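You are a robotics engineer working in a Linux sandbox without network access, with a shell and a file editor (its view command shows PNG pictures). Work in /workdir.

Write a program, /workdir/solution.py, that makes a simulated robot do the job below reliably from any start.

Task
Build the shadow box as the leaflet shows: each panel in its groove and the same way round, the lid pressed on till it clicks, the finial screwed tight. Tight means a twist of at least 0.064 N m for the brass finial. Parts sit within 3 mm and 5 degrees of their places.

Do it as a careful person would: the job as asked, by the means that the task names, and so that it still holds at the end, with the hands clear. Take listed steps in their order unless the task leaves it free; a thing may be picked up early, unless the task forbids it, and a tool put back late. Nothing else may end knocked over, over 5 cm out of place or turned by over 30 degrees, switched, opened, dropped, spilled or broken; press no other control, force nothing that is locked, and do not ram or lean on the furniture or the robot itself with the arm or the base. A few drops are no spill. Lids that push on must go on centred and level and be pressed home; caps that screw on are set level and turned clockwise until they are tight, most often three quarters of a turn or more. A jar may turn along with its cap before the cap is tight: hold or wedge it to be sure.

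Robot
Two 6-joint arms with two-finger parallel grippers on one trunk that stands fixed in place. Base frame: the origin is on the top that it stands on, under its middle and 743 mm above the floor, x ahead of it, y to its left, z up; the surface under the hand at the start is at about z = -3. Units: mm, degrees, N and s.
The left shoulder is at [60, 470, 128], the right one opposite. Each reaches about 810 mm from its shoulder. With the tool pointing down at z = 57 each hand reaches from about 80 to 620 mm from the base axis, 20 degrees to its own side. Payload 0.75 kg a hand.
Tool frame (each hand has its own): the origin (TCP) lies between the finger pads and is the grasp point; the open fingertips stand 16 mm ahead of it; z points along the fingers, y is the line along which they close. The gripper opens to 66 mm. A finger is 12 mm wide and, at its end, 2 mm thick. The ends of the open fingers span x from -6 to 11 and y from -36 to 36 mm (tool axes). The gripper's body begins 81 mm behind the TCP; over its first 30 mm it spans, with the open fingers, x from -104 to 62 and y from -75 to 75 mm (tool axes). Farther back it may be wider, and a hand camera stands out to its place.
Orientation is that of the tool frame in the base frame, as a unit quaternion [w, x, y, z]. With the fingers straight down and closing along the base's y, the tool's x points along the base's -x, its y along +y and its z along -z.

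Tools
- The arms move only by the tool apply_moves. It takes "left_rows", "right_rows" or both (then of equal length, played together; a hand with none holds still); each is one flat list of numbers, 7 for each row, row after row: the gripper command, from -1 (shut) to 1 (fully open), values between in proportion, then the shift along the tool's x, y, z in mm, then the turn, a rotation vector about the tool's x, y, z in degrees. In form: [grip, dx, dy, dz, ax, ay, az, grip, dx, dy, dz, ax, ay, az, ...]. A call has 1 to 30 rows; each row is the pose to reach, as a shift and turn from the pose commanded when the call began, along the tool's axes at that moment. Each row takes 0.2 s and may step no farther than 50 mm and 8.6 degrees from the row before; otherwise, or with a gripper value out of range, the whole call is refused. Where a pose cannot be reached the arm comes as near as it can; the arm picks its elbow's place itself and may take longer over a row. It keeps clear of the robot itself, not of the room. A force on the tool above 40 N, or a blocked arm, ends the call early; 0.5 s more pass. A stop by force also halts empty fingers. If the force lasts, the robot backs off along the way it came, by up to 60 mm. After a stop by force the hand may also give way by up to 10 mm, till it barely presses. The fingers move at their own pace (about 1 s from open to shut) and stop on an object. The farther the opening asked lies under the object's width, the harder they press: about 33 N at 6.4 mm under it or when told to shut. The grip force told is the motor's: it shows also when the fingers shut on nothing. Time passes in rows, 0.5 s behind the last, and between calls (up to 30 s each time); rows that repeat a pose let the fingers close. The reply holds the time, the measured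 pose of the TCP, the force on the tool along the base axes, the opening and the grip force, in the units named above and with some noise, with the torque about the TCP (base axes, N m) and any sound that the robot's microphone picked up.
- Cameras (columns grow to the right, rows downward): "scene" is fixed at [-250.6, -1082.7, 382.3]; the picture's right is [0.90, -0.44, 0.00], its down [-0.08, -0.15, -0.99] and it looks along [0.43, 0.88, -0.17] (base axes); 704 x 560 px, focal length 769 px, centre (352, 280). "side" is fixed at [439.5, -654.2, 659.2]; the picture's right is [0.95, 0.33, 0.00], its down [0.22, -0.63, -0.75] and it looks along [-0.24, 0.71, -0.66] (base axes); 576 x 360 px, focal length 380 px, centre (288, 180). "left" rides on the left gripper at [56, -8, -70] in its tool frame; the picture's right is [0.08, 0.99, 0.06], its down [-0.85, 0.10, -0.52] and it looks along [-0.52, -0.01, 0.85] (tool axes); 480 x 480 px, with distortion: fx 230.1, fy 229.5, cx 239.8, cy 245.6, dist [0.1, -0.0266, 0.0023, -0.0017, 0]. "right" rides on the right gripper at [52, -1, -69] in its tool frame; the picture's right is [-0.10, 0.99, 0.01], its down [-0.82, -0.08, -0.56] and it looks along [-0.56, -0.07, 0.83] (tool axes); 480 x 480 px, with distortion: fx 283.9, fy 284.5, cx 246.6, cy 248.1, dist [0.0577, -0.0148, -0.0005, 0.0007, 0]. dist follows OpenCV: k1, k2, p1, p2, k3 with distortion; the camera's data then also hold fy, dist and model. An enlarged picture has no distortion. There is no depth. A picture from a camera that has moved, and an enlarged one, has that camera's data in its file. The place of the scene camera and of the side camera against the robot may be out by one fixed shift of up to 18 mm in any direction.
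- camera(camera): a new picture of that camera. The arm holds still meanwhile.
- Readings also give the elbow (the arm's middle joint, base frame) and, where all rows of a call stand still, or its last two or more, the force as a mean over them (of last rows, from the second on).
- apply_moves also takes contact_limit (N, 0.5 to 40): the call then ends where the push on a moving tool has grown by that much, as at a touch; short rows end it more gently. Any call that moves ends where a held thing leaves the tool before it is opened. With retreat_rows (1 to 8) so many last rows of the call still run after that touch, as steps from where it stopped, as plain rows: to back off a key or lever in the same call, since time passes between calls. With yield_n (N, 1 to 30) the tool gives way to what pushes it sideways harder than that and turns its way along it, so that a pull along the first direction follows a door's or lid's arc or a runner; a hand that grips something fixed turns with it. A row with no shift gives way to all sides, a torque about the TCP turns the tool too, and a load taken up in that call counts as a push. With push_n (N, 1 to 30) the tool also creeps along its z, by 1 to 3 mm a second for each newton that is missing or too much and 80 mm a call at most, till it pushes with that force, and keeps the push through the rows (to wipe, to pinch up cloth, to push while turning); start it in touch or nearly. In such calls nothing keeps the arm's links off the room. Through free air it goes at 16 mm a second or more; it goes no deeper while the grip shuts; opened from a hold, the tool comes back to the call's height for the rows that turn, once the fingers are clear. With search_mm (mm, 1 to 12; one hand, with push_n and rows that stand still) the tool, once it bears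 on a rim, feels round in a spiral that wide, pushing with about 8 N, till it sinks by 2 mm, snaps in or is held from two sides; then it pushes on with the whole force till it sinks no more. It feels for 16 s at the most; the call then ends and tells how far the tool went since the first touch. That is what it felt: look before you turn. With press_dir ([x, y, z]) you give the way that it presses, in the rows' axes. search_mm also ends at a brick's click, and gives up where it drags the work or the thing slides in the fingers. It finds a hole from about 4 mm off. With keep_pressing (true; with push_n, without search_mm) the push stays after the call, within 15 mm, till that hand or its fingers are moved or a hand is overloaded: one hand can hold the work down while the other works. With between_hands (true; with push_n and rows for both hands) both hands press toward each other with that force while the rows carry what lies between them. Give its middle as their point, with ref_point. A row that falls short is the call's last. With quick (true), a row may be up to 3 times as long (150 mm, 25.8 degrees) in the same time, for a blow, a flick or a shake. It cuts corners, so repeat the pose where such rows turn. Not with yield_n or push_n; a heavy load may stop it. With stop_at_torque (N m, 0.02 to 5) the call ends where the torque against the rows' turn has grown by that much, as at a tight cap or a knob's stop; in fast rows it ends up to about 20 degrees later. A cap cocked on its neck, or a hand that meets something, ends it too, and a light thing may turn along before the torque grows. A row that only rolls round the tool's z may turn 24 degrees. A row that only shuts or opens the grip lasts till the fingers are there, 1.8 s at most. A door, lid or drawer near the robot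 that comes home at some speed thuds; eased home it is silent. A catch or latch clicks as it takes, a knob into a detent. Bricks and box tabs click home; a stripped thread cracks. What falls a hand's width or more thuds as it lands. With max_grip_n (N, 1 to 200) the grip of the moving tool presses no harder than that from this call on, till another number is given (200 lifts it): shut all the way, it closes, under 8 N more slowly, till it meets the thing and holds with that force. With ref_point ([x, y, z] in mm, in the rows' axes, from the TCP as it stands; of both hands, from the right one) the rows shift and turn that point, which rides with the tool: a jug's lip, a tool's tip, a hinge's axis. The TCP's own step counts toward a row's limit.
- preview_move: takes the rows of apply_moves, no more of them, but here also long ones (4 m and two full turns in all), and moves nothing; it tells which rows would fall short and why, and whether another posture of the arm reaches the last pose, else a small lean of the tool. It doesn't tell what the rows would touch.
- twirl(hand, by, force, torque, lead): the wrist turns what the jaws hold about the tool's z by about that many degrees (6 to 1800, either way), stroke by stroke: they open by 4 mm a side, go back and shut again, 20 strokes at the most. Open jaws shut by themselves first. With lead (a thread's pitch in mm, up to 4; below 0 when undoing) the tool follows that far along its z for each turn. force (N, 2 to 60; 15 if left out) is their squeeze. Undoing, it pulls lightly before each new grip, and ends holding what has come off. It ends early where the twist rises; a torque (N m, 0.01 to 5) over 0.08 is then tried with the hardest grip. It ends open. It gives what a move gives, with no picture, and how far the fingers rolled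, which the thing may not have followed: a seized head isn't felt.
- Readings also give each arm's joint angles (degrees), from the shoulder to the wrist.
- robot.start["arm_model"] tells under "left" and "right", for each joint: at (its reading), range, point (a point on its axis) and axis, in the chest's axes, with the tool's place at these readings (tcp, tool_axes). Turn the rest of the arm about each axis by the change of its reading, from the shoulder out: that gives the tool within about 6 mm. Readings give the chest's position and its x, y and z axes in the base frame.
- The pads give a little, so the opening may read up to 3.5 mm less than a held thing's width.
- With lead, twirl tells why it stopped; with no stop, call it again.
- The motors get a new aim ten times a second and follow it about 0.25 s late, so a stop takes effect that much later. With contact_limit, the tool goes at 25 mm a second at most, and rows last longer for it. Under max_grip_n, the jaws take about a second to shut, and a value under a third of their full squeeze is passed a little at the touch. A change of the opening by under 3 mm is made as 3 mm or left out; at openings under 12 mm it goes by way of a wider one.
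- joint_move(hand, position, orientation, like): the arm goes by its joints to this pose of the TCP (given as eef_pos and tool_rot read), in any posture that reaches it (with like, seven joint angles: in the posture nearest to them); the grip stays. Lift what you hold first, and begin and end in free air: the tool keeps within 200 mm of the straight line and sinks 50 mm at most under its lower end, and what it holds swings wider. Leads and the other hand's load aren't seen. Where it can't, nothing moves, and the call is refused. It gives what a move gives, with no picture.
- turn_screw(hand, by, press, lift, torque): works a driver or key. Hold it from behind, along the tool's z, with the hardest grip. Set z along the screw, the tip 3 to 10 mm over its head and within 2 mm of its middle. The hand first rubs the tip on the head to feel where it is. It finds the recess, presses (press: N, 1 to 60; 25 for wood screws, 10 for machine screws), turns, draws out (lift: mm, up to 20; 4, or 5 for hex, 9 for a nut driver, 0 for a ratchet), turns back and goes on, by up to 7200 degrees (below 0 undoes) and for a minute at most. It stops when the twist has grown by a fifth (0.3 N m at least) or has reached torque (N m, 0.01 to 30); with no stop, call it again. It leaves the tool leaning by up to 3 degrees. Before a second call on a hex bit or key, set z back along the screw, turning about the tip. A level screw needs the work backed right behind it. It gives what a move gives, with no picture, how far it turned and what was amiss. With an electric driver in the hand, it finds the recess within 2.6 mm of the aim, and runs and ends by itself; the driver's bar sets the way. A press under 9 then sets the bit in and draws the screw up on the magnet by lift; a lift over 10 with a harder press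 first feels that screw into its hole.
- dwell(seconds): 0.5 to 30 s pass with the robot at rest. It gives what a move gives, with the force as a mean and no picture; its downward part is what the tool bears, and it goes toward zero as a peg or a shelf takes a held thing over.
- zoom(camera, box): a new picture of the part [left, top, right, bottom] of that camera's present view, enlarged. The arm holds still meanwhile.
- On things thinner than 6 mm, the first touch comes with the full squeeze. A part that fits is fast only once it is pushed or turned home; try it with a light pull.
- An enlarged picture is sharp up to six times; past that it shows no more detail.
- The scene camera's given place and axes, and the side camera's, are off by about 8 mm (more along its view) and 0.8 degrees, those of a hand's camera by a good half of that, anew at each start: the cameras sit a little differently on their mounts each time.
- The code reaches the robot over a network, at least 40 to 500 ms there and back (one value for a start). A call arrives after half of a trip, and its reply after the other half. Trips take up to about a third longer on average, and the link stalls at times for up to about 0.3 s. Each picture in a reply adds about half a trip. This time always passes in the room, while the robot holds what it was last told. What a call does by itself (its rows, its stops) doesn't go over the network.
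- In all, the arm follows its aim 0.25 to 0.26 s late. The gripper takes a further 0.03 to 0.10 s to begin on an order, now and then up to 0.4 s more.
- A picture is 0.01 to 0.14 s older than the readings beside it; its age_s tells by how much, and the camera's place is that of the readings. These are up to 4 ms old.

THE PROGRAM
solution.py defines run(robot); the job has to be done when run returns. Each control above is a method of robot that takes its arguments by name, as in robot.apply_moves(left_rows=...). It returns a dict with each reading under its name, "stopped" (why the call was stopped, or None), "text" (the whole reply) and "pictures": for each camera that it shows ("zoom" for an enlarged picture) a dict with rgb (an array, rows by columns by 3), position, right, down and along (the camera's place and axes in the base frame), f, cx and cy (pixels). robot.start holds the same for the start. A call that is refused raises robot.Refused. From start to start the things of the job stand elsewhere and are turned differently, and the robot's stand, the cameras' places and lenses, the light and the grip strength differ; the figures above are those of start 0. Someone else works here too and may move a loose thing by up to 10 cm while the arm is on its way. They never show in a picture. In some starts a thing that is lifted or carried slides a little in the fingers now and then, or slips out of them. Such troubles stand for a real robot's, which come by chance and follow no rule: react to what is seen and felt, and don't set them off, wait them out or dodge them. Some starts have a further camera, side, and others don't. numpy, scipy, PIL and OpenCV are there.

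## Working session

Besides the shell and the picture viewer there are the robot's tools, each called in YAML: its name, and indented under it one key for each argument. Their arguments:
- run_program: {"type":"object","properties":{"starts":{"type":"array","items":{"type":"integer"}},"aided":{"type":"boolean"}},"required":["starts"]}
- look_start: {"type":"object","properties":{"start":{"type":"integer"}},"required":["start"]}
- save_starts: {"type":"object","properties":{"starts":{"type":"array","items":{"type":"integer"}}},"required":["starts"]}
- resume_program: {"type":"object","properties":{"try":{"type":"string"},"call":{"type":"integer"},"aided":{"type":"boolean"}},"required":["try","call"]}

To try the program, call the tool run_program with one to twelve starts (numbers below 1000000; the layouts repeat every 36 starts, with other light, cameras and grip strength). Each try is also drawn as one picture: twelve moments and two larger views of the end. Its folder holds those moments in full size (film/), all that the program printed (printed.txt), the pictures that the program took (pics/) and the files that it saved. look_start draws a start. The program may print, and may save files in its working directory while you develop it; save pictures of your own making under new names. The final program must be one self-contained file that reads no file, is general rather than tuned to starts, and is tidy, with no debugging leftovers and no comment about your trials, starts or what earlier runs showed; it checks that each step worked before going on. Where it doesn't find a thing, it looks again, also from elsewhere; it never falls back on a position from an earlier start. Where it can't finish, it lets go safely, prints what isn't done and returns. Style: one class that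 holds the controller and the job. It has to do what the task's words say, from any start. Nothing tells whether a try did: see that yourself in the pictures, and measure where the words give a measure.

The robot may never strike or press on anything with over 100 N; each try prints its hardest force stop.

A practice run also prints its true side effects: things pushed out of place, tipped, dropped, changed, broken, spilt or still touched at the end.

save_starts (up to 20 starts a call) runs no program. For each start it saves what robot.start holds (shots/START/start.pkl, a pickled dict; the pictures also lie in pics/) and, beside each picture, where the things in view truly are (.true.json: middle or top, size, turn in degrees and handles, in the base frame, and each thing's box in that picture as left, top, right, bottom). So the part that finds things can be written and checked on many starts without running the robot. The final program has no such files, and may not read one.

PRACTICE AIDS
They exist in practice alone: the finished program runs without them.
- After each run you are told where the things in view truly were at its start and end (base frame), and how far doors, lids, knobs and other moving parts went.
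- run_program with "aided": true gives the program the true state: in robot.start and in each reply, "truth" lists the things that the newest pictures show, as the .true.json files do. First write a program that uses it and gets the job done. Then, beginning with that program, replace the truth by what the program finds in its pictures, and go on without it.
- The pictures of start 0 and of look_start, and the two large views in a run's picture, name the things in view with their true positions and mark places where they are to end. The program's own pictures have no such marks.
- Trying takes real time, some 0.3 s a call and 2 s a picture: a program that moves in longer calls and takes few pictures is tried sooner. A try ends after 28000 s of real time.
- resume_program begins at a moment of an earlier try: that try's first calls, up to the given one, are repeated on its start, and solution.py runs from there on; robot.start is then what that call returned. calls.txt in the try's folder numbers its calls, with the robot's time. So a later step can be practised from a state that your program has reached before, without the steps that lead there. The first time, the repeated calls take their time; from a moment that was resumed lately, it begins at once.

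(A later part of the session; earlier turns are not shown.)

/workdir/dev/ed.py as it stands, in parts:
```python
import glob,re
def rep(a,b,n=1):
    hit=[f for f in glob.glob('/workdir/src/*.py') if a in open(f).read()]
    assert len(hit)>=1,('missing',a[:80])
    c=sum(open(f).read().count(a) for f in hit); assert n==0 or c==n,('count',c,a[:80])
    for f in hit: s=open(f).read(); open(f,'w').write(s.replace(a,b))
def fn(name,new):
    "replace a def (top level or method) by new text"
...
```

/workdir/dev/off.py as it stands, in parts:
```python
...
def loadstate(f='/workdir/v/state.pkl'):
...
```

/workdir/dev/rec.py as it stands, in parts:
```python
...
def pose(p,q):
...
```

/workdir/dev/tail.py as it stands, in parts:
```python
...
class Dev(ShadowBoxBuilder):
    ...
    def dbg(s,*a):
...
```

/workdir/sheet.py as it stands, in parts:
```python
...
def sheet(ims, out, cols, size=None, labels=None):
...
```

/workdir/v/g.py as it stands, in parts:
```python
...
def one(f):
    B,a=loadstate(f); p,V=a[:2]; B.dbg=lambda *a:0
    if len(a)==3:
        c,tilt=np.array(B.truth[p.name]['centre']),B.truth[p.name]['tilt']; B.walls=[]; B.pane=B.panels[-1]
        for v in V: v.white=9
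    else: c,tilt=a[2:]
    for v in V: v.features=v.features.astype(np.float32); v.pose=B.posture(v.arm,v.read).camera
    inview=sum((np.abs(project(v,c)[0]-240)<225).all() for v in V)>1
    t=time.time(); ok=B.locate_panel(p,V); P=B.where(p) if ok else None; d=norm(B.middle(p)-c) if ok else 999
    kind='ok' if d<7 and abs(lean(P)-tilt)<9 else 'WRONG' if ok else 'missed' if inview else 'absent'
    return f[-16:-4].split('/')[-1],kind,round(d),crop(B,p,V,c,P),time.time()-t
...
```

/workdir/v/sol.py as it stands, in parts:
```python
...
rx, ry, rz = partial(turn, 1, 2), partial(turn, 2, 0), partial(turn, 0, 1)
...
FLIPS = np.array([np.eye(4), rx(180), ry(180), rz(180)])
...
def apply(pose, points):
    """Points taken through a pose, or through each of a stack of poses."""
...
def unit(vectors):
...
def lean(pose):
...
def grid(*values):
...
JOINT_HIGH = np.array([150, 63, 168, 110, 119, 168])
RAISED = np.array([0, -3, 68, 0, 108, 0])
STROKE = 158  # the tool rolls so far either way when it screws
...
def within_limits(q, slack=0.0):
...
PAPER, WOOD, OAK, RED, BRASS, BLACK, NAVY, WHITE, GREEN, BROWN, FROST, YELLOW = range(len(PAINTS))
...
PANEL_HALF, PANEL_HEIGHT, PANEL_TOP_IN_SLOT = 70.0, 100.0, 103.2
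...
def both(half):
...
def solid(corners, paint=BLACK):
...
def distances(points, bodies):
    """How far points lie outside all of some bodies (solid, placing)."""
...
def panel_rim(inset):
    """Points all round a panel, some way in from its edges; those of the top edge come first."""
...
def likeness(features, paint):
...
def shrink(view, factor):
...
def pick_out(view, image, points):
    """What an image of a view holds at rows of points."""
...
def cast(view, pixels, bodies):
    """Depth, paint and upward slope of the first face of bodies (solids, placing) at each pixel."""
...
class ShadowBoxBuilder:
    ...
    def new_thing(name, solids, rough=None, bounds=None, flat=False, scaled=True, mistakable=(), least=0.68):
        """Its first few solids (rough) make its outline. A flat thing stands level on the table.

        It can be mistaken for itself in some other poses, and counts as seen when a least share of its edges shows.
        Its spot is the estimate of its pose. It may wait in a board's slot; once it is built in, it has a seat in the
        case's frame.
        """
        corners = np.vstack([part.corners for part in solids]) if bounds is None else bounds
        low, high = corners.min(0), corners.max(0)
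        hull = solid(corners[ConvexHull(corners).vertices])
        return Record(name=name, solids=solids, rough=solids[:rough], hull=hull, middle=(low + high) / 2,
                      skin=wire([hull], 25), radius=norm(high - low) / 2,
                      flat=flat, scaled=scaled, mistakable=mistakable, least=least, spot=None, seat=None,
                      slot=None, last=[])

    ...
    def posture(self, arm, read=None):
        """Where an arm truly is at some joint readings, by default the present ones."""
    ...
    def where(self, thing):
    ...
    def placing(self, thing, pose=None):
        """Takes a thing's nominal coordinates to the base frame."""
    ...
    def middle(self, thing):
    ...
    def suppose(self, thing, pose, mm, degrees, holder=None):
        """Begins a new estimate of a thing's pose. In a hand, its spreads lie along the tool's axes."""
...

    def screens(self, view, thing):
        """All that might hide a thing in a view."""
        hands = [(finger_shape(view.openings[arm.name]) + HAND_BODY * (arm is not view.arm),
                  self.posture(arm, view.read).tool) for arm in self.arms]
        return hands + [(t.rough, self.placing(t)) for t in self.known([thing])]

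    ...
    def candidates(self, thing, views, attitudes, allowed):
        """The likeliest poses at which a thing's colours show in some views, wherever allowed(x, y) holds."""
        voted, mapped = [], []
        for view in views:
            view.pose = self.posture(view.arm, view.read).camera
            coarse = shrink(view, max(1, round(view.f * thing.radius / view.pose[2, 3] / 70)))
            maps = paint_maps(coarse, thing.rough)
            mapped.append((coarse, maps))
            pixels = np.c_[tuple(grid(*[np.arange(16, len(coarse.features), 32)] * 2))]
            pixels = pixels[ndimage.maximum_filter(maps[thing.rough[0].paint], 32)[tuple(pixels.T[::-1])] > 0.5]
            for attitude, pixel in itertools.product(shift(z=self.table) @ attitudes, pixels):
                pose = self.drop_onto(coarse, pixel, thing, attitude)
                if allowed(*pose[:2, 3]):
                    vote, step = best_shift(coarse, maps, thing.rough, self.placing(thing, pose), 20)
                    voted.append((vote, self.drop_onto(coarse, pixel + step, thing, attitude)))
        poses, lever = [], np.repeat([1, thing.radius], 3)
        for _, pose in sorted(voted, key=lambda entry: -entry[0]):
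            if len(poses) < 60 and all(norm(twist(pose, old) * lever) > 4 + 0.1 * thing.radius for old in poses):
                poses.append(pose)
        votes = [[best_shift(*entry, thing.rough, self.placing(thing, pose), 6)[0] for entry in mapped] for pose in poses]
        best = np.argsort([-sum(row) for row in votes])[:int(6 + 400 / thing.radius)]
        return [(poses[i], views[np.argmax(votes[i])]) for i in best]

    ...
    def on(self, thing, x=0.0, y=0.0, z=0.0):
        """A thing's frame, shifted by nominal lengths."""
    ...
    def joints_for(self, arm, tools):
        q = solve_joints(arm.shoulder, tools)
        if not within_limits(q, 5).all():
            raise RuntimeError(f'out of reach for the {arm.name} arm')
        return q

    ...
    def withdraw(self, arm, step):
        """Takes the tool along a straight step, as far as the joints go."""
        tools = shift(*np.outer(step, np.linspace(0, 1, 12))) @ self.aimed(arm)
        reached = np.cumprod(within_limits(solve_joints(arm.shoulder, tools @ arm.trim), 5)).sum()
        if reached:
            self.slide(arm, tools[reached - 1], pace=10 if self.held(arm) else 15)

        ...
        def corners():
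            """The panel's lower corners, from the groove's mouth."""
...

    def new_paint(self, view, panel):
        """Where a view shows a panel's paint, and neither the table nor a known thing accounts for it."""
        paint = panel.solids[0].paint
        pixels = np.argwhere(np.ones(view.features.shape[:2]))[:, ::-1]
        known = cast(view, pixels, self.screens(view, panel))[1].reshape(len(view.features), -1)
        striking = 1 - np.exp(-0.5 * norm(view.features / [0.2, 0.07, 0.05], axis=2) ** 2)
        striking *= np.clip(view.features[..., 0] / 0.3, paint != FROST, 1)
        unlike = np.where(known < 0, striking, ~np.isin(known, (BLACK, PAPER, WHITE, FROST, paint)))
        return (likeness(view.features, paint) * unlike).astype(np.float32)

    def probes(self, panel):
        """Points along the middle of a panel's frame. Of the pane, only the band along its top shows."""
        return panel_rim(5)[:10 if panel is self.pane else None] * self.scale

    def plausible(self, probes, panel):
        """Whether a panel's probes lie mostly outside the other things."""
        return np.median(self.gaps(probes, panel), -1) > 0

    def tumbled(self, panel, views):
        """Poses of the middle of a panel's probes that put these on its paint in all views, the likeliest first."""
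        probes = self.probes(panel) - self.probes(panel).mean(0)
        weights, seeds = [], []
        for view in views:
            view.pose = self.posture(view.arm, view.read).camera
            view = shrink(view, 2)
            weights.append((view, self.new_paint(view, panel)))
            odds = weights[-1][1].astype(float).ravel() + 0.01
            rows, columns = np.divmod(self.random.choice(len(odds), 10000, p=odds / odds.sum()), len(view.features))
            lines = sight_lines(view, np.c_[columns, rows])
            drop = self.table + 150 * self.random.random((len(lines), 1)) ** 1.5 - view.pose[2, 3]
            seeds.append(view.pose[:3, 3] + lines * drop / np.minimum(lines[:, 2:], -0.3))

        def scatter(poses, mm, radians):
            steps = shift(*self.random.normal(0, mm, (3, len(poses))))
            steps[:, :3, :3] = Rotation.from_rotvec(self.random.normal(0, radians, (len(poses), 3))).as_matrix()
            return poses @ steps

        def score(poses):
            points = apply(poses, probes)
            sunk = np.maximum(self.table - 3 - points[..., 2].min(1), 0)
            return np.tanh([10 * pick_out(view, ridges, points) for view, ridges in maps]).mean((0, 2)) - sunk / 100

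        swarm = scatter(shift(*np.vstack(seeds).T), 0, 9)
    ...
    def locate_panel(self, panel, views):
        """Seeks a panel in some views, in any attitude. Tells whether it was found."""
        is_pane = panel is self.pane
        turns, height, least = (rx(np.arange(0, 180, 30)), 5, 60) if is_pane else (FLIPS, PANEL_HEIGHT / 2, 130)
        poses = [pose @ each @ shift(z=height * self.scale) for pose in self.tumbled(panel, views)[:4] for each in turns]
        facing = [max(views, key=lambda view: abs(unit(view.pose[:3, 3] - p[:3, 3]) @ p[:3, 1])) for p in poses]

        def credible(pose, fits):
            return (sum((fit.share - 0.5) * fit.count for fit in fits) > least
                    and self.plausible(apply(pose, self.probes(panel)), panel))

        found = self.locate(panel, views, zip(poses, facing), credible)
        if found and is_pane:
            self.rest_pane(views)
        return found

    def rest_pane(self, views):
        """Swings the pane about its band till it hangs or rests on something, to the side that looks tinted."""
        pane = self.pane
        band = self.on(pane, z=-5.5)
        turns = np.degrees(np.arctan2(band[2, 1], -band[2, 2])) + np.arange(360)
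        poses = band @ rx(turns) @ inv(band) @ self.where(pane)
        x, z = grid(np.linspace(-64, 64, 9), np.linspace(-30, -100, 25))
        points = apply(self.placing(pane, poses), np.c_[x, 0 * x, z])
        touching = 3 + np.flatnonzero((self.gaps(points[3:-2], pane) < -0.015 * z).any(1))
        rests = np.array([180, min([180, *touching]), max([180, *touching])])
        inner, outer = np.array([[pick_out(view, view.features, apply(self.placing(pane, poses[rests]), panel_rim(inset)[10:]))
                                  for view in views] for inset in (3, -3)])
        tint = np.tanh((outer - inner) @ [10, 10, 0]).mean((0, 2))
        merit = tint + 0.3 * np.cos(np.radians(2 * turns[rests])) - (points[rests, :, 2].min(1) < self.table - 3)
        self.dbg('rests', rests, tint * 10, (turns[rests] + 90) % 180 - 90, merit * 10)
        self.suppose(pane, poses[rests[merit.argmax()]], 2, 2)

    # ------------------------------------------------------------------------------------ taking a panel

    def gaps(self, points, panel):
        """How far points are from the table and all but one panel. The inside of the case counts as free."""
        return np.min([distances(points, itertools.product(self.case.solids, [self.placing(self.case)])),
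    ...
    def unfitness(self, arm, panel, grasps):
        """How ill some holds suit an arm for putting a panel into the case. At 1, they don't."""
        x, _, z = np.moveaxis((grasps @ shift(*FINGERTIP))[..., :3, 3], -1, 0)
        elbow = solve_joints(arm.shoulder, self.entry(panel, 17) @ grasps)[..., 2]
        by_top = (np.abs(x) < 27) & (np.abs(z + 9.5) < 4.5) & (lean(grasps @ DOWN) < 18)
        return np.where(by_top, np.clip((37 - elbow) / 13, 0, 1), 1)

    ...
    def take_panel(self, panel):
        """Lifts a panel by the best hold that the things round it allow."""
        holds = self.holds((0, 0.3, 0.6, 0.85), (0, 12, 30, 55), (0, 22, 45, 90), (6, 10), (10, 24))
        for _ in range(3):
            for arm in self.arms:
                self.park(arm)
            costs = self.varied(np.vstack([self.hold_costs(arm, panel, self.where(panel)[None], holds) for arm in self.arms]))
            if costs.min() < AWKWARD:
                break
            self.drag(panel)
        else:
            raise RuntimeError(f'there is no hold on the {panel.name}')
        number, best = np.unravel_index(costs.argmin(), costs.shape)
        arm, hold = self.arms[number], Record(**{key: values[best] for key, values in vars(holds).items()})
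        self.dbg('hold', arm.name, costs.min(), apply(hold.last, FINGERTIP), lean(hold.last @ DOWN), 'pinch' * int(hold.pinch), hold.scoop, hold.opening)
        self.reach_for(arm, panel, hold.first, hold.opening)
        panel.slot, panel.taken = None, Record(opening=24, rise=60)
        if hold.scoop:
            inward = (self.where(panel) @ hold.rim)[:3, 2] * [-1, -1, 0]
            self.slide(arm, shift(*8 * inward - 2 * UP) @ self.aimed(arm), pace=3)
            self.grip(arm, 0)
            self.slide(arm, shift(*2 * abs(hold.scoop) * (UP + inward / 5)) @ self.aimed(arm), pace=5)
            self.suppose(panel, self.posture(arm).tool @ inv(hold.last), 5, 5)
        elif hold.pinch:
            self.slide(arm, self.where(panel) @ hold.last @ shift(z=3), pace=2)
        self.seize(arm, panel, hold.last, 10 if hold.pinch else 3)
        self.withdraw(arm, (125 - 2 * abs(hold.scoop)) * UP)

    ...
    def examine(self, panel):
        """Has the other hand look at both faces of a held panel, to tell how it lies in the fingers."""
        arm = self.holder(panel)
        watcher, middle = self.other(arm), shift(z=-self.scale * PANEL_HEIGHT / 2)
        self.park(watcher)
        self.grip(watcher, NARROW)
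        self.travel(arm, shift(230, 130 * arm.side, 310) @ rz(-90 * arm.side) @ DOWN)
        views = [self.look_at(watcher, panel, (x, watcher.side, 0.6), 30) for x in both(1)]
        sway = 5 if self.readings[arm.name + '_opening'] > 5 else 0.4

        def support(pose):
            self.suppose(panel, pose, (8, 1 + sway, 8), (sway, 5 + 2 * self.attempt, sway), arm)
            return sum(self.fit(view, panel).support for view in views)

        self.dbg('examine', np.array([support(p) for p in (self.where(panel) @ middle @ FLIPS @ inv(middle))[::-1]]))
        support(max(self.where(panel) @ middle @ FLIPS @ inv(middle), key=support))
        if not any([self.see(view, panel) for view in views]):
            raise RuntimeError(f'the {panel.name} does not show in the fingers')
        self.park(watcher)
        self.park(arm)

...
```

View /workdir/v/a.png

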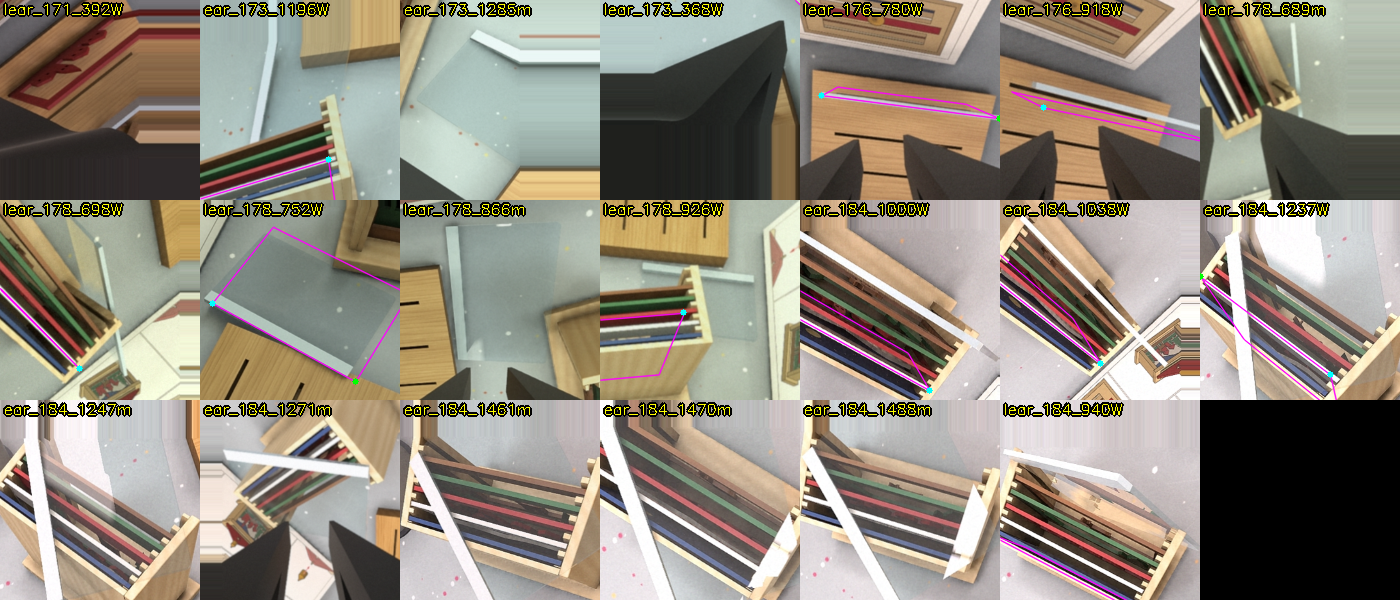

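```bash
cd /workdir && cat > v/e.py <<'E'
from ed import *
rep("hull = solid(corners[ConvexHull(corners).vertices])","hull = solid(corners[ConvexHull(corners).vertices], solids[0].paint)")
fn('new_paint','''
    def new_paint(self, view, panel):
        """Where a view shows a panel's paint, and neither the table nor a known thing accounts for it."""
        paint, features = panel.solids[0].paint, view.features
        pixels = np.argwhere(np.ones(features.shape[:2]))[:, ::-1]
        known = cast(view, pixels, self.screens(view, panel))[1].reshape(len(features), -1)
        blind = ndimage.binary_dilation(np.isin(known, (BLACK, PAPER, WHITE, FROST)), iterations=2)
        if paint == FROST:
            striking = np.clip((features[..., 0] - ndimage.median_filter(features[..., 0], 25)) / 0.12, 0, 1)
            striking *= 1 - np.clip((features[..., 1] - 0.05) / 0.1, 0, 1)
        else:
            striking = np.maximum(1 - np.exp(-0.5 * norm(features / [0.2, 0.07, 0.05], axis=2) ** 2), known >= 0)
        return (likeness(features, paint) * striking * ~blind).astype(np.float32)
''')
rep("drop = self.table + 150 *","drop = self.table + 200 *")
rep("""        return np.median(self.gaps(probes, panel), -1) > 0
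""","""        alike = [(t.hull, self.placing(t)) for t in self.known([panel]) if t.hull.paint in (WHITE, FROST)]
        gaps = np.minimum(self.gaps(probes, panel), distances(probes, alike) - 3 if alike else 1)
        return np.median(gaps, -1) > 0
""")
E
./py v/e.py; sed -i 's/B.dbg=lambda \*a:0$/B.dbg=lambda *a:0\n    for t in B.things: t.hull.paint=t.solids[0].paint/' v/g.py; cat > v/m.py <<'E'
from off import *
ims=[]
for a in sys.argv[1:]:
    B,(p,V,c,_)=loadstate(f'v/ds/clear_{a}.pkl')
    for t in B.things: t.hull.paint=t.solids[0].paint
    for v in V:
        v.features=v.features.astype(np.float32); v.pose=B.posture(v.arm,v.read).camera; w=B.new_paint(shrink(v,2),p)
        im=cv2.resize(v.rgb[:,:,::-1],(240,240))*.55; im[...,2]+=w*255; ims.append(np.clip(im,0,255).astype(np.uint8))
sheet(ims,'v/a.png',6,(230,230),['']*len(ims))
E
./py v/m.py 173_1196 178_689 178_866 178_926 184_1000 184_1247 176_918 171_392
```

```text
(no output)
```

View /workdir/v/a.png

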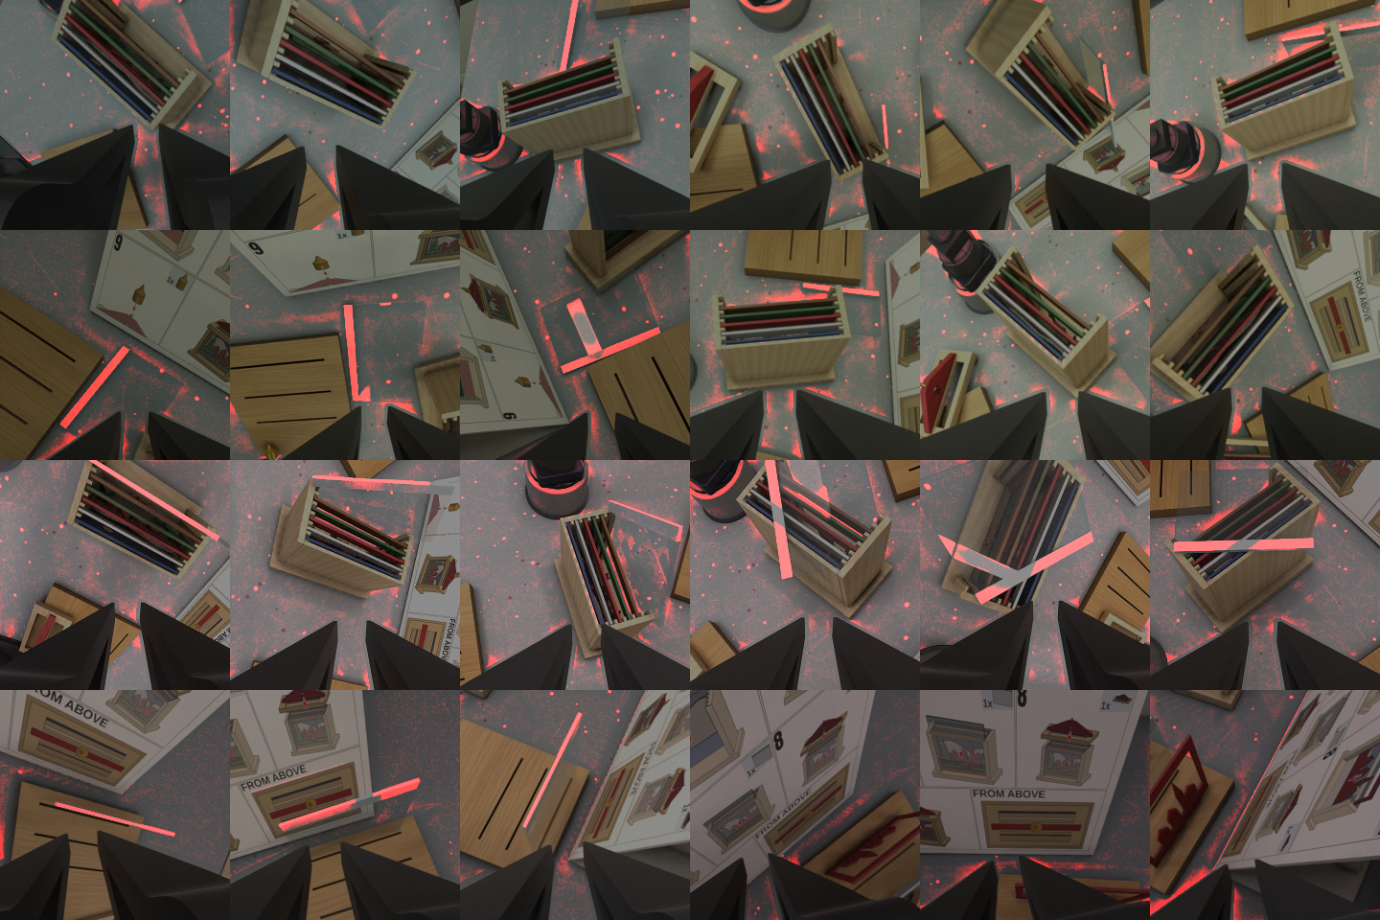

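```bash
cd /workdir && cat > v/e.py <<'E'
from ed import *
rep("""            striking = np.clip((features[..., 0] - ndimage.median_filter(features[..., 0], 25)) / 0.12, 0, 1)
            striking *= 1 - np.clip((features[..., 1] - 0.05) / 0.1, 0, 1)
""","""            around = np.maximum(ndimage.median_filter(features[..., 0], 25), np.where(known < 0, 0, -9))
            striking = np.clip((features[..., 0] - around) / 0.12, 0, 1) * np.clip(1.5 - 10 * features[..., 1], 0, 1)
""")
E
./py v/e.py; ./py v/g.py clear
```

```text
{'ok': 17, 'absent': 11, 'missed': 4, 'WRONG': 4} 3.5 s
[('lear_169_322', 'WRONG', 497), ('lear_169_333', 'WRONG', 497), ('ear_173_1285', 'missed', 999), ('lear_176_187', 'missed', 999), ('lear_176_780', 'WRONG', 21), ('lear_176_918', 'WRONG', 20), ('lear_178_689', 'missed', 999), ('lear_178_866', 'missed', 999)]
```

View /workdir/v/a.png

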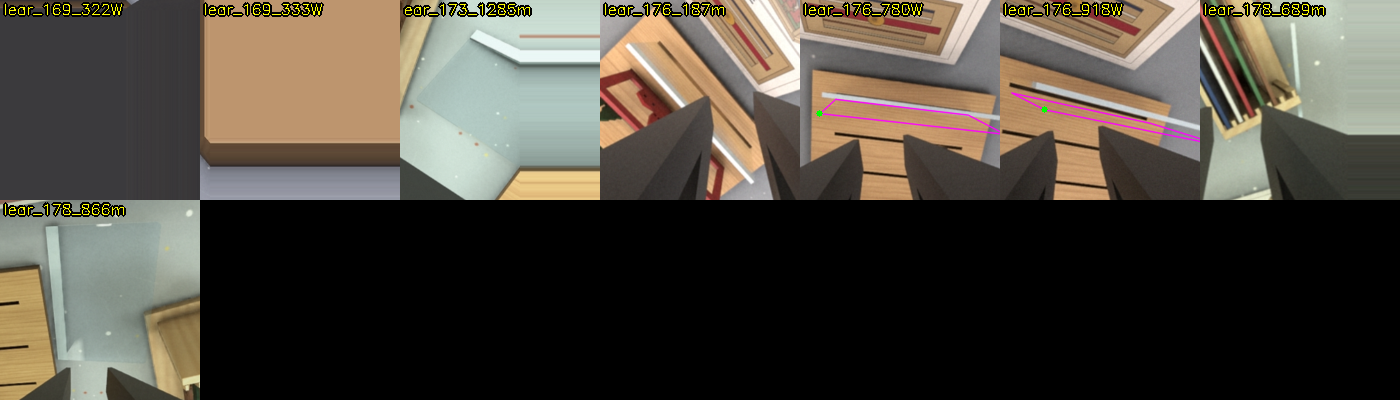

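```bash
cd /workdir && cat > v/e.py <<'E'
from ed import *
rep("""distances(probes, alike) - 3 if alike else 1)
        return np.median(gaps, -1) > 0""","""distances(probes, alike) - 6 if alike else 0)
        return np.median(gaps, -1) > -3""")
fn('rest_pane','''
    def rest_pane(self, views):
        """Swings the pane about its band till it hangs or rests on something, to the side that looks tinted."""
        pane = self.pane
        band = self.on(pane, z=-5.5)
        turns = np.degrees(np.arctan2(band[2, 1], -band[2, 2])) + np.arange(360)
        poses = band @ rx(turns) @ inv(band) @ self.where(pane)
        x, z = grid(np.linspace(-64, 64, 9), np.linspace(0, -100, 34))
        points = apply(self.placing(pane, poses), np.c_[x, 0 * x, z])
        gaps = self.gaps(points, pane)
        touching = 3 + np.flatnonzero((gaps < -0.015 * z)[3:-2, z < -30].any(1))
        rests = np.array([180, min([180, *touching]), max([180, *touching])])
        rims = [apply(self.placing(pane, poses[rests]), panel_rim(inset)[10:]) for inset in both(3)]
        outer, inner = np.array([[pick_out(view, view.features, rim) for view in views] for rim in rims])
        tint = np.tanh((outer - inner) @ [10, 10, 0]).mean((0, 2))
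        unpropped = (rests != 180) & (gaps[rests][:, z > -55].min(1) > 6)
        sunk = points[rests, :, 2].min(1) < self.table - 3
        merit = tint + 0.3 * np.cos(np.radians(2 * turns[rests])) - 0.5 * unpropped - sunk
        self.dbg('rests', rests, tint * 10, (turns[rests] + 90) % 180 - 90, merit * 10)
        self.suppose(pane, poses[rests[merit.argmax()]], 2, 2)
''')
E
./py v/e.py; i=0; for f in runs/040_*/drop*.pkl; do ln -sf ../../$f v/ds/old_$(echo $f | cut -c15-17)_$(basename $f | cut -c5-); done; rm v/ds/clear_169_3*; ./py v/g.py clear for hil sky sta vil
```

```text
{'ok': 72, 'absent': 18, 'missed': 13, 'WRONG': 14} 3.6 s
[('ear_173_1285', 'missed', 999), ('lear_176_187', 'missed', 999), ('lear_176_780', 'WRONG', 21), ('lear_176_918', 'WRONG', 20), ('lear_178_689', 'missed', 999), ('ores_172_400', 'missed', 999), ('ores_173_191', 'WRONG', 7), ('ores_173_821', 'WRONG', 7), ('ores_179_185', 'missed', 999), ('ores_179_196', 'missed', 999), ('ores_179_213', 'missed', 999), ('ills_170_296', 'missed', 999), ('ills_170_326', 'missed', 999), ('ills_172_385', 'WRONG', 8), ('skyp_173_174', 'WRONG', 7), ('skyp_175_189', 'WRONG', 2), ('skyp_177_275', 'WRONG', 8), ('skyp_177_325', 'WRONG', 8), ('skyp_177_379', 'WRONG', 8), ('skyp_180_194', 'WRONG', 2), ('skyp_181_210', 'missed', 999), ('skyp_181_232', 'missed', 999), ('stag_176_501', 'WRONG', 9), ('stag_176_659', 'WRONG', 9), ('illa_172_540', 'missed', 999), ('illa_176_483', 'WRONG', 7), ('illa_178_343', 'missed', 999)]
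```

```bash
cd /workdir && cp v/a.png v/b.png && ./py v/g.py old && python -c "
import cv2,numpy as np
a,b=cv2.imread('v/b.png'),cv2.imread('v/a.png'); w=max(a.shape[1],b.shape[1]); cv2.imwrite('v/a.png',np.vstack([np.pad(i,((0,0),(0,w-i.shape[1]),(0,0))) for i in (a,b)]))"
```

```text
multiprocessing.pool.RemoteTraceback: 
"""
Traceback (most recent call last):
  File "/workdir/v/g.py", line 13, in one
    t=time.time(); ok=B.locate_panel(p,V); P=B.where(p) if ok else None; d=norm(B.middle(p)-c) if ok else 999
                      ~~~~~~~~~~~~~~^^^^^
  File "/workdir/v/sol.py", line 1523, in locate_panel
    poses = [pose @ each @ shift(z=height * self.scale) for pose in self.tumbled(panel, views)[:4] for each in turns]
                                                                    ~~~~~~~~~~~~^^^^^^^^^^^^^^
  File "/workdir/v/sol.py", line 1508, in tumbled
    swarm = swarm[np.argsort(-score(swarm))[:keep]]
                              ~~~~~^^^^^^^
  File "/workdir/v/sol.py", line 1501, in score
    return np.tanh([10 * pick_out(view, ridges, points) for view, ridges in maps]).mean((0, 2)) - sunk / 100
                         ~~~~~~~~^^^^^^^^^^^^^^^^^^^^^^
  File "/workdir/v/sol.py", line 355, in pick_out
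    return cv2.remap(image, project(view, points)[0].astype(np.float32), None, cv2.INTER_LINEAR)
           ~~~~~~~~~^^^^^^^^^^^^^^^^^^^^^^^^^^^^^^^^^^^^^^^^^^^^^^^^^^^^^^^^^^^^^^^^^^^^^^^^^^^^
cv2.error: OpenCV(4.12.0) /io/opencv/modules/imgproc/src/imgwarp.cpp:1713: error: (-215:Assertion failed) dst.cols < SHRT_MAX && dst.rows < SHRT_MAX && src.cols < SHRT_MAX && src.rows < SHRT_MAX in function 'remap'

"""

The above exception was the direct cause of the following exception:

Traceback (most recent call last):
  File "/workdir/v/g.py", line 17, in <module>
    fs=sorted(sum([glob.glob(f'v/ds/{a}*') for a in sys.argv[1:]],[])); O=Pool(2).map(one,fs,1)
                                                                          ~~~~~~~~~~~^^^^^^^^^^
cv2.error: OpenCV(4.12.0) /io/opencv/modules/imgproc/src/imgwarp.cpp:1713: error: (-215:Assertion failed) dst.cols < SHRT_MAX && dst.rows < SHRT_MAX && src.cols < SHRT_MAX && src.rows < SHRT_MAX in function 'remap'
```

View /workdir/v/a.png

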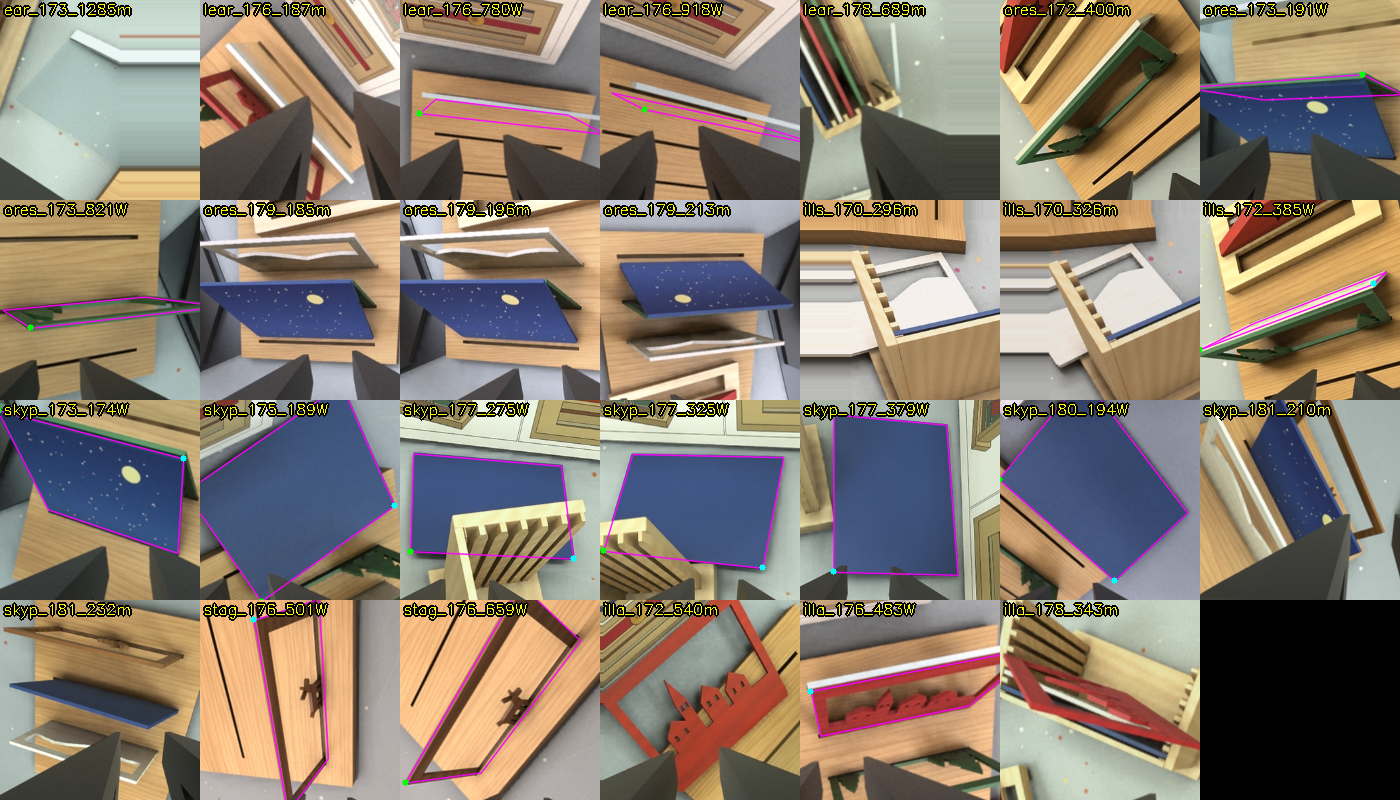

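```bash
cd /workdir && cat > v/e.py <<'E'
from ed import *
rep("""            rows, columns = np.divmod(self.random.choice(len(odds), 10000, p=odds / odds.sum()), len(view.features))
""","""            picks = self.random.choice(len(odds), 30000 // len(views), p=odds / odds.sum())
            rows, columns = np.divmod(picks, len(view.features))
""")
E
./py v/e.py; cat > v/u.py <<'E'
from off import *
for f in sys.argv[1:]:
    B,(p,V,c,_)=loadstate(glob.glob(f'v/ds/*{f}.pkl')[0]); B.dbg=lambda *a:print(*a)
    for t in B.things: t.hull.paint=t.solids[0].paint
    for v in V: v.features=v.features.astype(np.float32); v.pose=B.posture(v.arm,v.read).camera
    loc=B.locate; out=[]
    def locate(t,V,C,cr):
        def cred(P,F): r=cr(P,F); out.append((-sum(f.support for f in F),str(apply(P,(0,0,-50)).round()),round(lean(P)),[(round(float(f.share),2),f.count) for f in F],bool(r))); return r
        return loc(t,V,C,cred)
    B.locate=locate; print(f,c,B.locate_panel(p,V) and B.middle(p))
    for o in sorted(out)[:3]: print('  ',*o[1:])
E
./py v/u.py 176_918 176_187 172_400 181_232 172_540 178_343
```

```text
rests [180 180 180] [-0.78 -0.78 -0.78] [-1.25 -1.25 -1.25] [2.21 2.21 2.21]
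176_918 [ 482. -172.   58.] [ 471.74 -181.77   72.27]
   [ 471. -184.  160.] 178 [(0.78, 138), (0.86, 257), (0.84, 221)] True
   [ 473. -181.   70.] 2 [(0.82, 99), (0.87, 255), (0.85, 220)] True
   [ 505. -180.   64.] 30 [(0.5, 141), (0.75, 158), (0.52, 150)] False
176_187 [ 478. -178.   46.] False
   [ 474. -111.   26.] 58 [(0.11, 138), (0.0, 0), (0.65, 166)] False
   [ 440. -180.   67.] 82 [(0.11, 69), (0.75, 41), (0.54, 107)] False
   [ 522. -142.   61.] 97 [(0.16, 54), (0.66, 62), (0.48, 86)] False
172_400 [296. 316.  46.] False
   [301. 312.  48.] 3 [(0.86, 425), (0.52, 226), (0.94, 316)] False
181_232 [351. 228.  54.] False
   [326. 226.  53.] 92 [(0.9, 113), (0.81, 135), (0.16, 119)] False
   [316. 231.  68.] 87 [(0.41, 178), (0.86, 148), (0.19, 92)] False
   [326. 226.  53.] 92 [(0.26, 121), (0.82, 135), (0.11, 105)] False
172_540 [ 282. -218.    9.] False
178_343 [204. -10. 127.] False
```

```bash
cd /workdir && sed -i "s#f'v/ds/clear_{a}.pkl'#glob.glob(f'v/ds/*{a}.pkl')[0]#" v/m.py && ./py v/m.py 172_540 178_343 181_232 176_187
```

```text
(no output)
```

View /workdir/v/a.png

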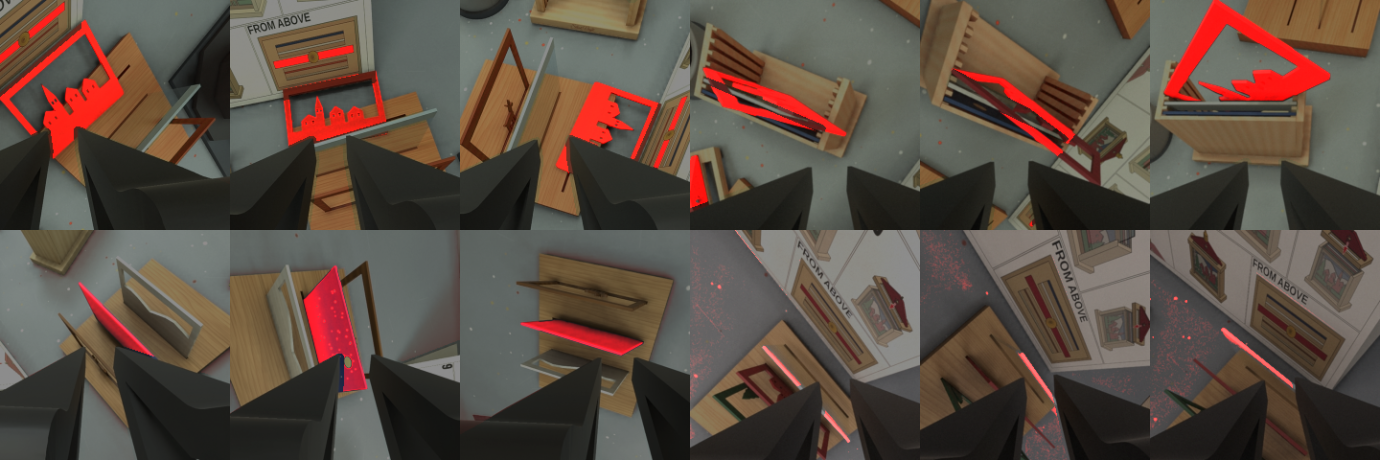

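```bash
cd /workdir && cat > v/e.py <<'E'
from ed import *
rep("np.isin(known, (BLACK, PAPER, WHITE, FROST))","np.isin(known, (BLACK, PAPER, WHITE, FROST, paint))")
fn('plausible','''
    def plausible(self, probes, panel):
        """Whether a panel's probes lie mostly outside the other things, and the pane's clear of the white panel."""
        gaps = self.gaps(probes, panel)
        for thing in self.known():
            if panel is self.pane and thing.hull.paint == WHITE:
                gaps = np.minimum(gaps, distances(probes, [(thing.hull, self.placing(thing))]) - 5.5)
        return np.median(gaps, -1) > -3
''')
rep("""        facing = [max(views""","""        poses += [panel.taken.pose] if panel.taken else []
        facing = [max(views""")
rep("Record(opening=24, rise=60)","Record(pose=self.where(panel), opening=24, rise=60)")
rep("slot=None, last=[])","slot=None, taken=None, last=[])")
E
./py v/e.py; cat > v/u.py <<'E'
from off import *
for f in sys.argv[1:]:
    B,(p,V,c,tilt)=loadstate(glob.glob(f'v/ds/*{f}.pkl')[0])
    for t in B.things: t.hull.paint=t.solids[0].paint
    for v in V: v.features=v.features.astype(np.float32)
    for k in range(2): print(f,tilt,[(int(norm(P[:3,3]-c)),int(min(lean(P),180-lean(P)))) for P in B.tumbled(p,V)][:14])
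E
./py v/u.py 172_540 178_343 181_232
```

```text
172_540 90 [(82, 87), (72, 15), (57, 86), (87, 79), (80, 61), (31, 66), (32, 81), (25, 47), (31, 53), (71, 85), (55, 74), (63, 20), (72, 89), (94, 81)]
172_540 90 [(82, 86), (73, 16), (57, 85), (90, 80), (81, 62), (31, 66), (74, 89), (32, 80), (72, 84), (54, 73), (63, 76), (86, 85), (84, 76), (90, 81)]
178_343 45 [(65, 87), (64, 2), (50, 13), (58, 8), (59, 30), (54, 80), (51, 2), (63, 22), (53, 25), (43, 8), (53, 71), (65, 89), (8, 44), (58, 7)]
178_343 45 [(65, 88), (5, 45), (66, 4), (53, 12), (65, 21), (59, 29), (44, 9), (61, 6), (52, 2), (56, 80), (67, 89), (55, 38), (34, 49), (46, 47)]
181_232 7 [(14, 84), (40, 86), (18, 82), (38, 89), (41, 76), (17, 63), (48, 82), (44, 65), (41, 79), (11, 53), (9, 16), (28, 14), (44, 62), (2, 9)]
181_232 7 [(9, 87), (41, 87), (40, 89), (40, 78), (15, 68), (10, 76), (41, 73), (47, 72), (45, 82), (46, 82), (11, 52), (19, 49), (23, 58), (41, 62)]
```

```bash
cd /workdir && cat > v/e.py <<'E'
from ed import *
rep("""            sunk = np.maximum(self.table - 3 - points[..., 2].min(1), 0)
            return np.tanh([10 * pick_out(view, ridges, points) for view, ridges in maps]).mean((0, 2)) - sunk / 100
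""","""            total = np.minimum(points[..., 2].min(1) + 3 - self.table, 0) / 30
            for view, ridges in maps:
                along_sight = np.einsum('ni,nij->nj', unit(poses[:, :3, 3] - view.pose[:3, 3]), poses[:, :3, :3])
                foreshortening = np.sqrt(1 - along_sight[:, bars] ** 2)
                if panel is not self.pane:
                    foreshortening *= np.minimum(0.5 + 2 * np.abs(along_sight[:, [1]]), 1)
                total += (np.tanh(10 * pick_out(view, ridges, points)) * foreshortening).mean(1)
            return total
""")
rep("""        weights, seeds = [], []
""","""        bars, weights, seeds = np.arange(len(probes)) // 10 % 2 * 2, [], []
""")
E
./py v/e.py; sed -i 's/\[:14\]/[:9]/' v/u.py; ./py v/u.py 172_540 178_343 181_232
```

```text
172_540 90 [(5, 79), (14, 84), (19, 89), (31, 64), (32, 81), (28, 88), (31, 74), (30, 67), (25, 41)]
172_540 90 [(9, 83), (31, 66), (32, 81), (30, 68), (29, 89), (42, 89), (30, 69), (41, 84), (47, 65)]
178_343 45 [(6, 43), (30, 53), (84, 75), (84, 79), (51, 72), (76, 65), (24, 42), (80, 71), (7, 43)]
178_343 45 [(5, 44), (31, 53), (85, 74), (8, 33), (58, 82), (84, 81), (76, 69), (36, 51), (8, 41)]
181_232 7 [(2, 6), (39, 64), (14, 14), (37, 60), (48, 88), (29, 18), (9, 9), (44, 82), (10, 23)]
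181_232 7 [(1, 5), (39, 64), (48, 88), (41, 88), (28, 17), (9, 22), (42, 79), (35, 58), (43, 87)]
```

```bash
cd /workdir && cat > v/e.py <<'E'
from ed import *
rep("""                foreshortening = np.sqrt(1 - along_sight[:, bars] ** 2)
                if panel is not self.pane:
                    foreshortening *= np.minimum(0.5 + 2 * np.abs(along_sight[:, [1]]), 1)
                total += (np.tanh(10 * pick_out(view, ridges, points)) * foreshortening).mean(1)
""","""                foreshortened = np.sqrt(np.abs(1 - along_sight[:, bars] ** 2))
                apart = np.minimum(0.5 + 2 * np.abs(along_sight[:, 1]) + (panel is self.pane), 1)
                total += apart * (foreshortened * np.tanh(10 * pick_out(view, ridges, points))).mean(1)
""")
rep("""        def score(poses):
""","""        def score(poses):
            \"\"\"The length of rim that shows on the paint. Seen edge-on, two bars count as one.\"\"\"
""")
rep("""        if found and is_pane:
            self.rest_pane(views)""","""        if found and is_pane:
            self.rest_pane([self.placed(view) for view in views])""")
rep('''    def screens(self, view, thing):''','''    def placed(self, view):
        """A view, with its camera's pose by the present estimate."""
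        view.pose = self.posture(view.arm, view.read).camera
        return view

    def screens(self, view, thing):''')
rep("""        for view in views:
            view.pose = self.posture(view.arm, view.read).camera
""","""        for view in map(self.placed, views):
""",3)
E
./py v/e.py; sed -i 's/t.hull.paint=t.solids\[0\].paint/t.hull.paint=t.solids[0].paint; t.taken=None/; s/d<7 and abs(lean(P)-tilt)<9/d<11 and (abs(lean(P)-tilt)<9 or "sky" in p.name)/' v/g.py; timeout 570 ./py v/g.py clear for hil sky sta vil old
```

```text
{'ok': 130, 'absent': 18, 'missed': 15, 'WRONG': 1} 3.9 s
[('ear_173_1285', 'missed', 999), ('lear_176_918', 'WRONG', 20), ('lear_178_689', 'missed', 999), ('lear_178_698', 'missed', 999), ('ores_179_185', 'missed', 999), ('ores_179_196', 'missed', 999), ('ores_179_213', 'missed', 999), ('ills_170_296', 'missed', 999), ('ills_170_326', 'missed', 999), ('old_143_223', 'missed', 999), ('old_144_164', 'missed', 999), ('old_147_175', 'missed', 999), ('old_148_163', 'missed', 999), ('old_148_196', 'missed', 999), ('old_148_322', 'missed', 999), ('skyp_181_210', 'missed', 999)]
```

View /workdir/v/a.png

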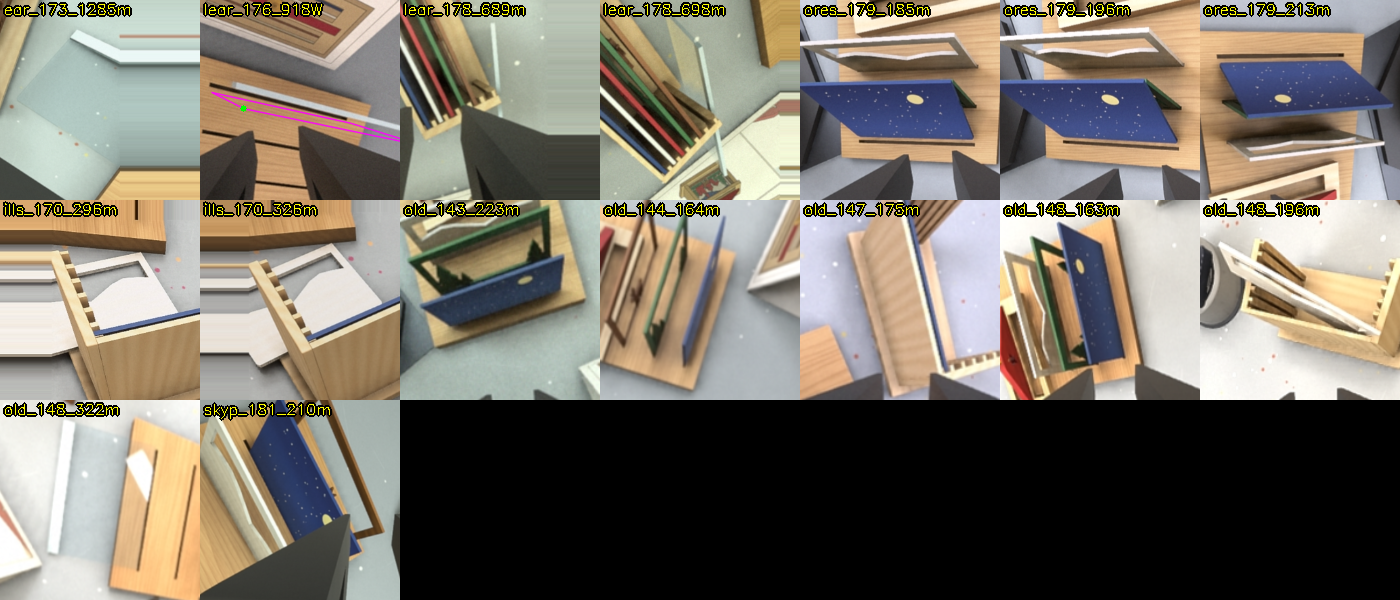

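```bash
cd /workdir && cat > v/e.py <<'E'
from ed import *
rep("""        turns, height, least = (rx(np.arange(0, 180, 30)), 5, 60) if is_pane else (FLIPS, PANEL_HEIGHT / 2, 130)
""","""        turns, height = (rx(np.arange(0, 180, 30)), 5) if is_pane else (FLIPS, PANEL_HEIGHT / 2)
""")
rep("for fit in fits) > least","for fit in fits) > (130 if panel.hull.paint == WHITE else 60)")
rep("""        support(max(self.where(panel) @ middle @ FLIPS @ inv(middle), key=support))
""","""        poses = self.where(panel) @ middle @ FLIPS @ inv(middle)
        support(poses[np.argmax(np.add([support(pose) for pose in poses], (6, 0, 0, 0)))])
""")
rep("""        self.dbg('examine', np.array([support(p) for p in (self.where(panel) @ middle @ FLIPS @ inv(middle))[::-1]]))
""","")
rep("np.clip((37 - elbow) / 13, 0, 1)","np.clip((40 - elbow) / 13, 0, 1)")
rep("within_limits(q, 5)","within_limits(q, LEEWAY)")
rep("tools @ arm.trim), 5))","tools @ arm.trim), LEEWAY))")
rep("RAISED =","LEEWAY = np.array([5, 5, 10, 5, 5, 5])  # by which a move may pass the limits that plans keep to\nRAISED =")
E
./py v/e.py; ./lg 046_start18[12] "fit_finial" 99 '> |approach|grip|plan|rolled' | grep -v "see .* l " | grep -E -B5 -A9 "FAIL" | cut -c1-130
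```

```text
[1075] mark [-0.1 -0.1 7.2]
[1076] low [-0.1 -0.3 7.2]
[1078] see 1078 r lid 0.95 669 [0.5 1.9 0.3 0 0 1.3] m 0.11
[1078] see 1078 r finial 0.80 68 [0 -0.2 0.3 -0.1 0 -0.] m 0.13
[1078] mark [-0.7 -2.7 7.1]
[1078] FAIL fit_finial the finial did not go onto the stud
[1093] see 1093 r case 0.96 146 [1.3 1.9 0 0 0 1.5] m 0.35
[1131] see 1131 r lid 0.98 654 [-0.1 -0.4 0.9 -0.2 0 0.4] m 0.00
[1131] see 1131 r finial 0.88 56 [0 -0.5 -0.7 1.9 -0.1 0.] m 0.28
[1135] see 1135 r lid 0.98 702 [-0.3 -0.2 0.3 0 0.1 -0.] m 1.05
[1135] see 1135 r finial 0.87 51 [-0.5 -0.7 0.3 -0.6 0.1 -0.] m 0.51
[1138] hover [0.4 -1.1 1.1 -0.2] [0.2 -0.6 0.3 0.2] [0.4 0 0 -0.]
[1138] mark [0 0.4 9.]
[1139] low [0.1 -0.1 6.5]
[1141] see 1141 r lid 0.95 729 [0.1 -0.6 0.3 0 -0.1 -0.1] m 0.00
--
[1435] mark [-0.2 -0.3 9.6]
[1436] low [0 -0.8 7.3]
[1438] see 1438 r lid 0.96 795 [0.3 -0.1 0.2 -0.1 0.1 -0.1] m 0.00
[1438] see 1438 r finial 0.80 58 [-0.1 -0.4 0.2 -0.1 0 0.] m 0.74
[1438] mark [-0.5 -1.3 7.4]
[1438] FAIL fit_finial the finial did not go onto the stud
[1453] see 1453 r case 0.93 161 [-0.5 -0.1 0 0 0 0.1] m 0.45
[1495] see 1495 r lid 0.97 708 [0 0.3 0.5 -0.1 -0.2 -0.2] m 0.00
[1495] see 1495 r finial 0.94 54 [0.3 3.6 -0.8 0.2 -0.1 0.] m 0.46
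[1500] see 1500 r lid 0.99 724 [0.2 0 -0.1 0 0 -0.1] m 0.91
[1500] see 1500 r finial 0.89 48 [-1 -1.6 0.4 -0.5 0.1 -0.] m 0.63
[1503] hover [-0.1 -0.7 -1 -0.2] [0.1 -0.1 3 0.2] [0.1 -0.3 0 0.1]
[1503] mark [-0.3 0.1 9.]
[1504] low [0.3 0.9 4.5]
[1506] see 1506 r lid 0.96 764 [0.4 -0.6 0 -0.1 0 -0.4] m 0.00
```

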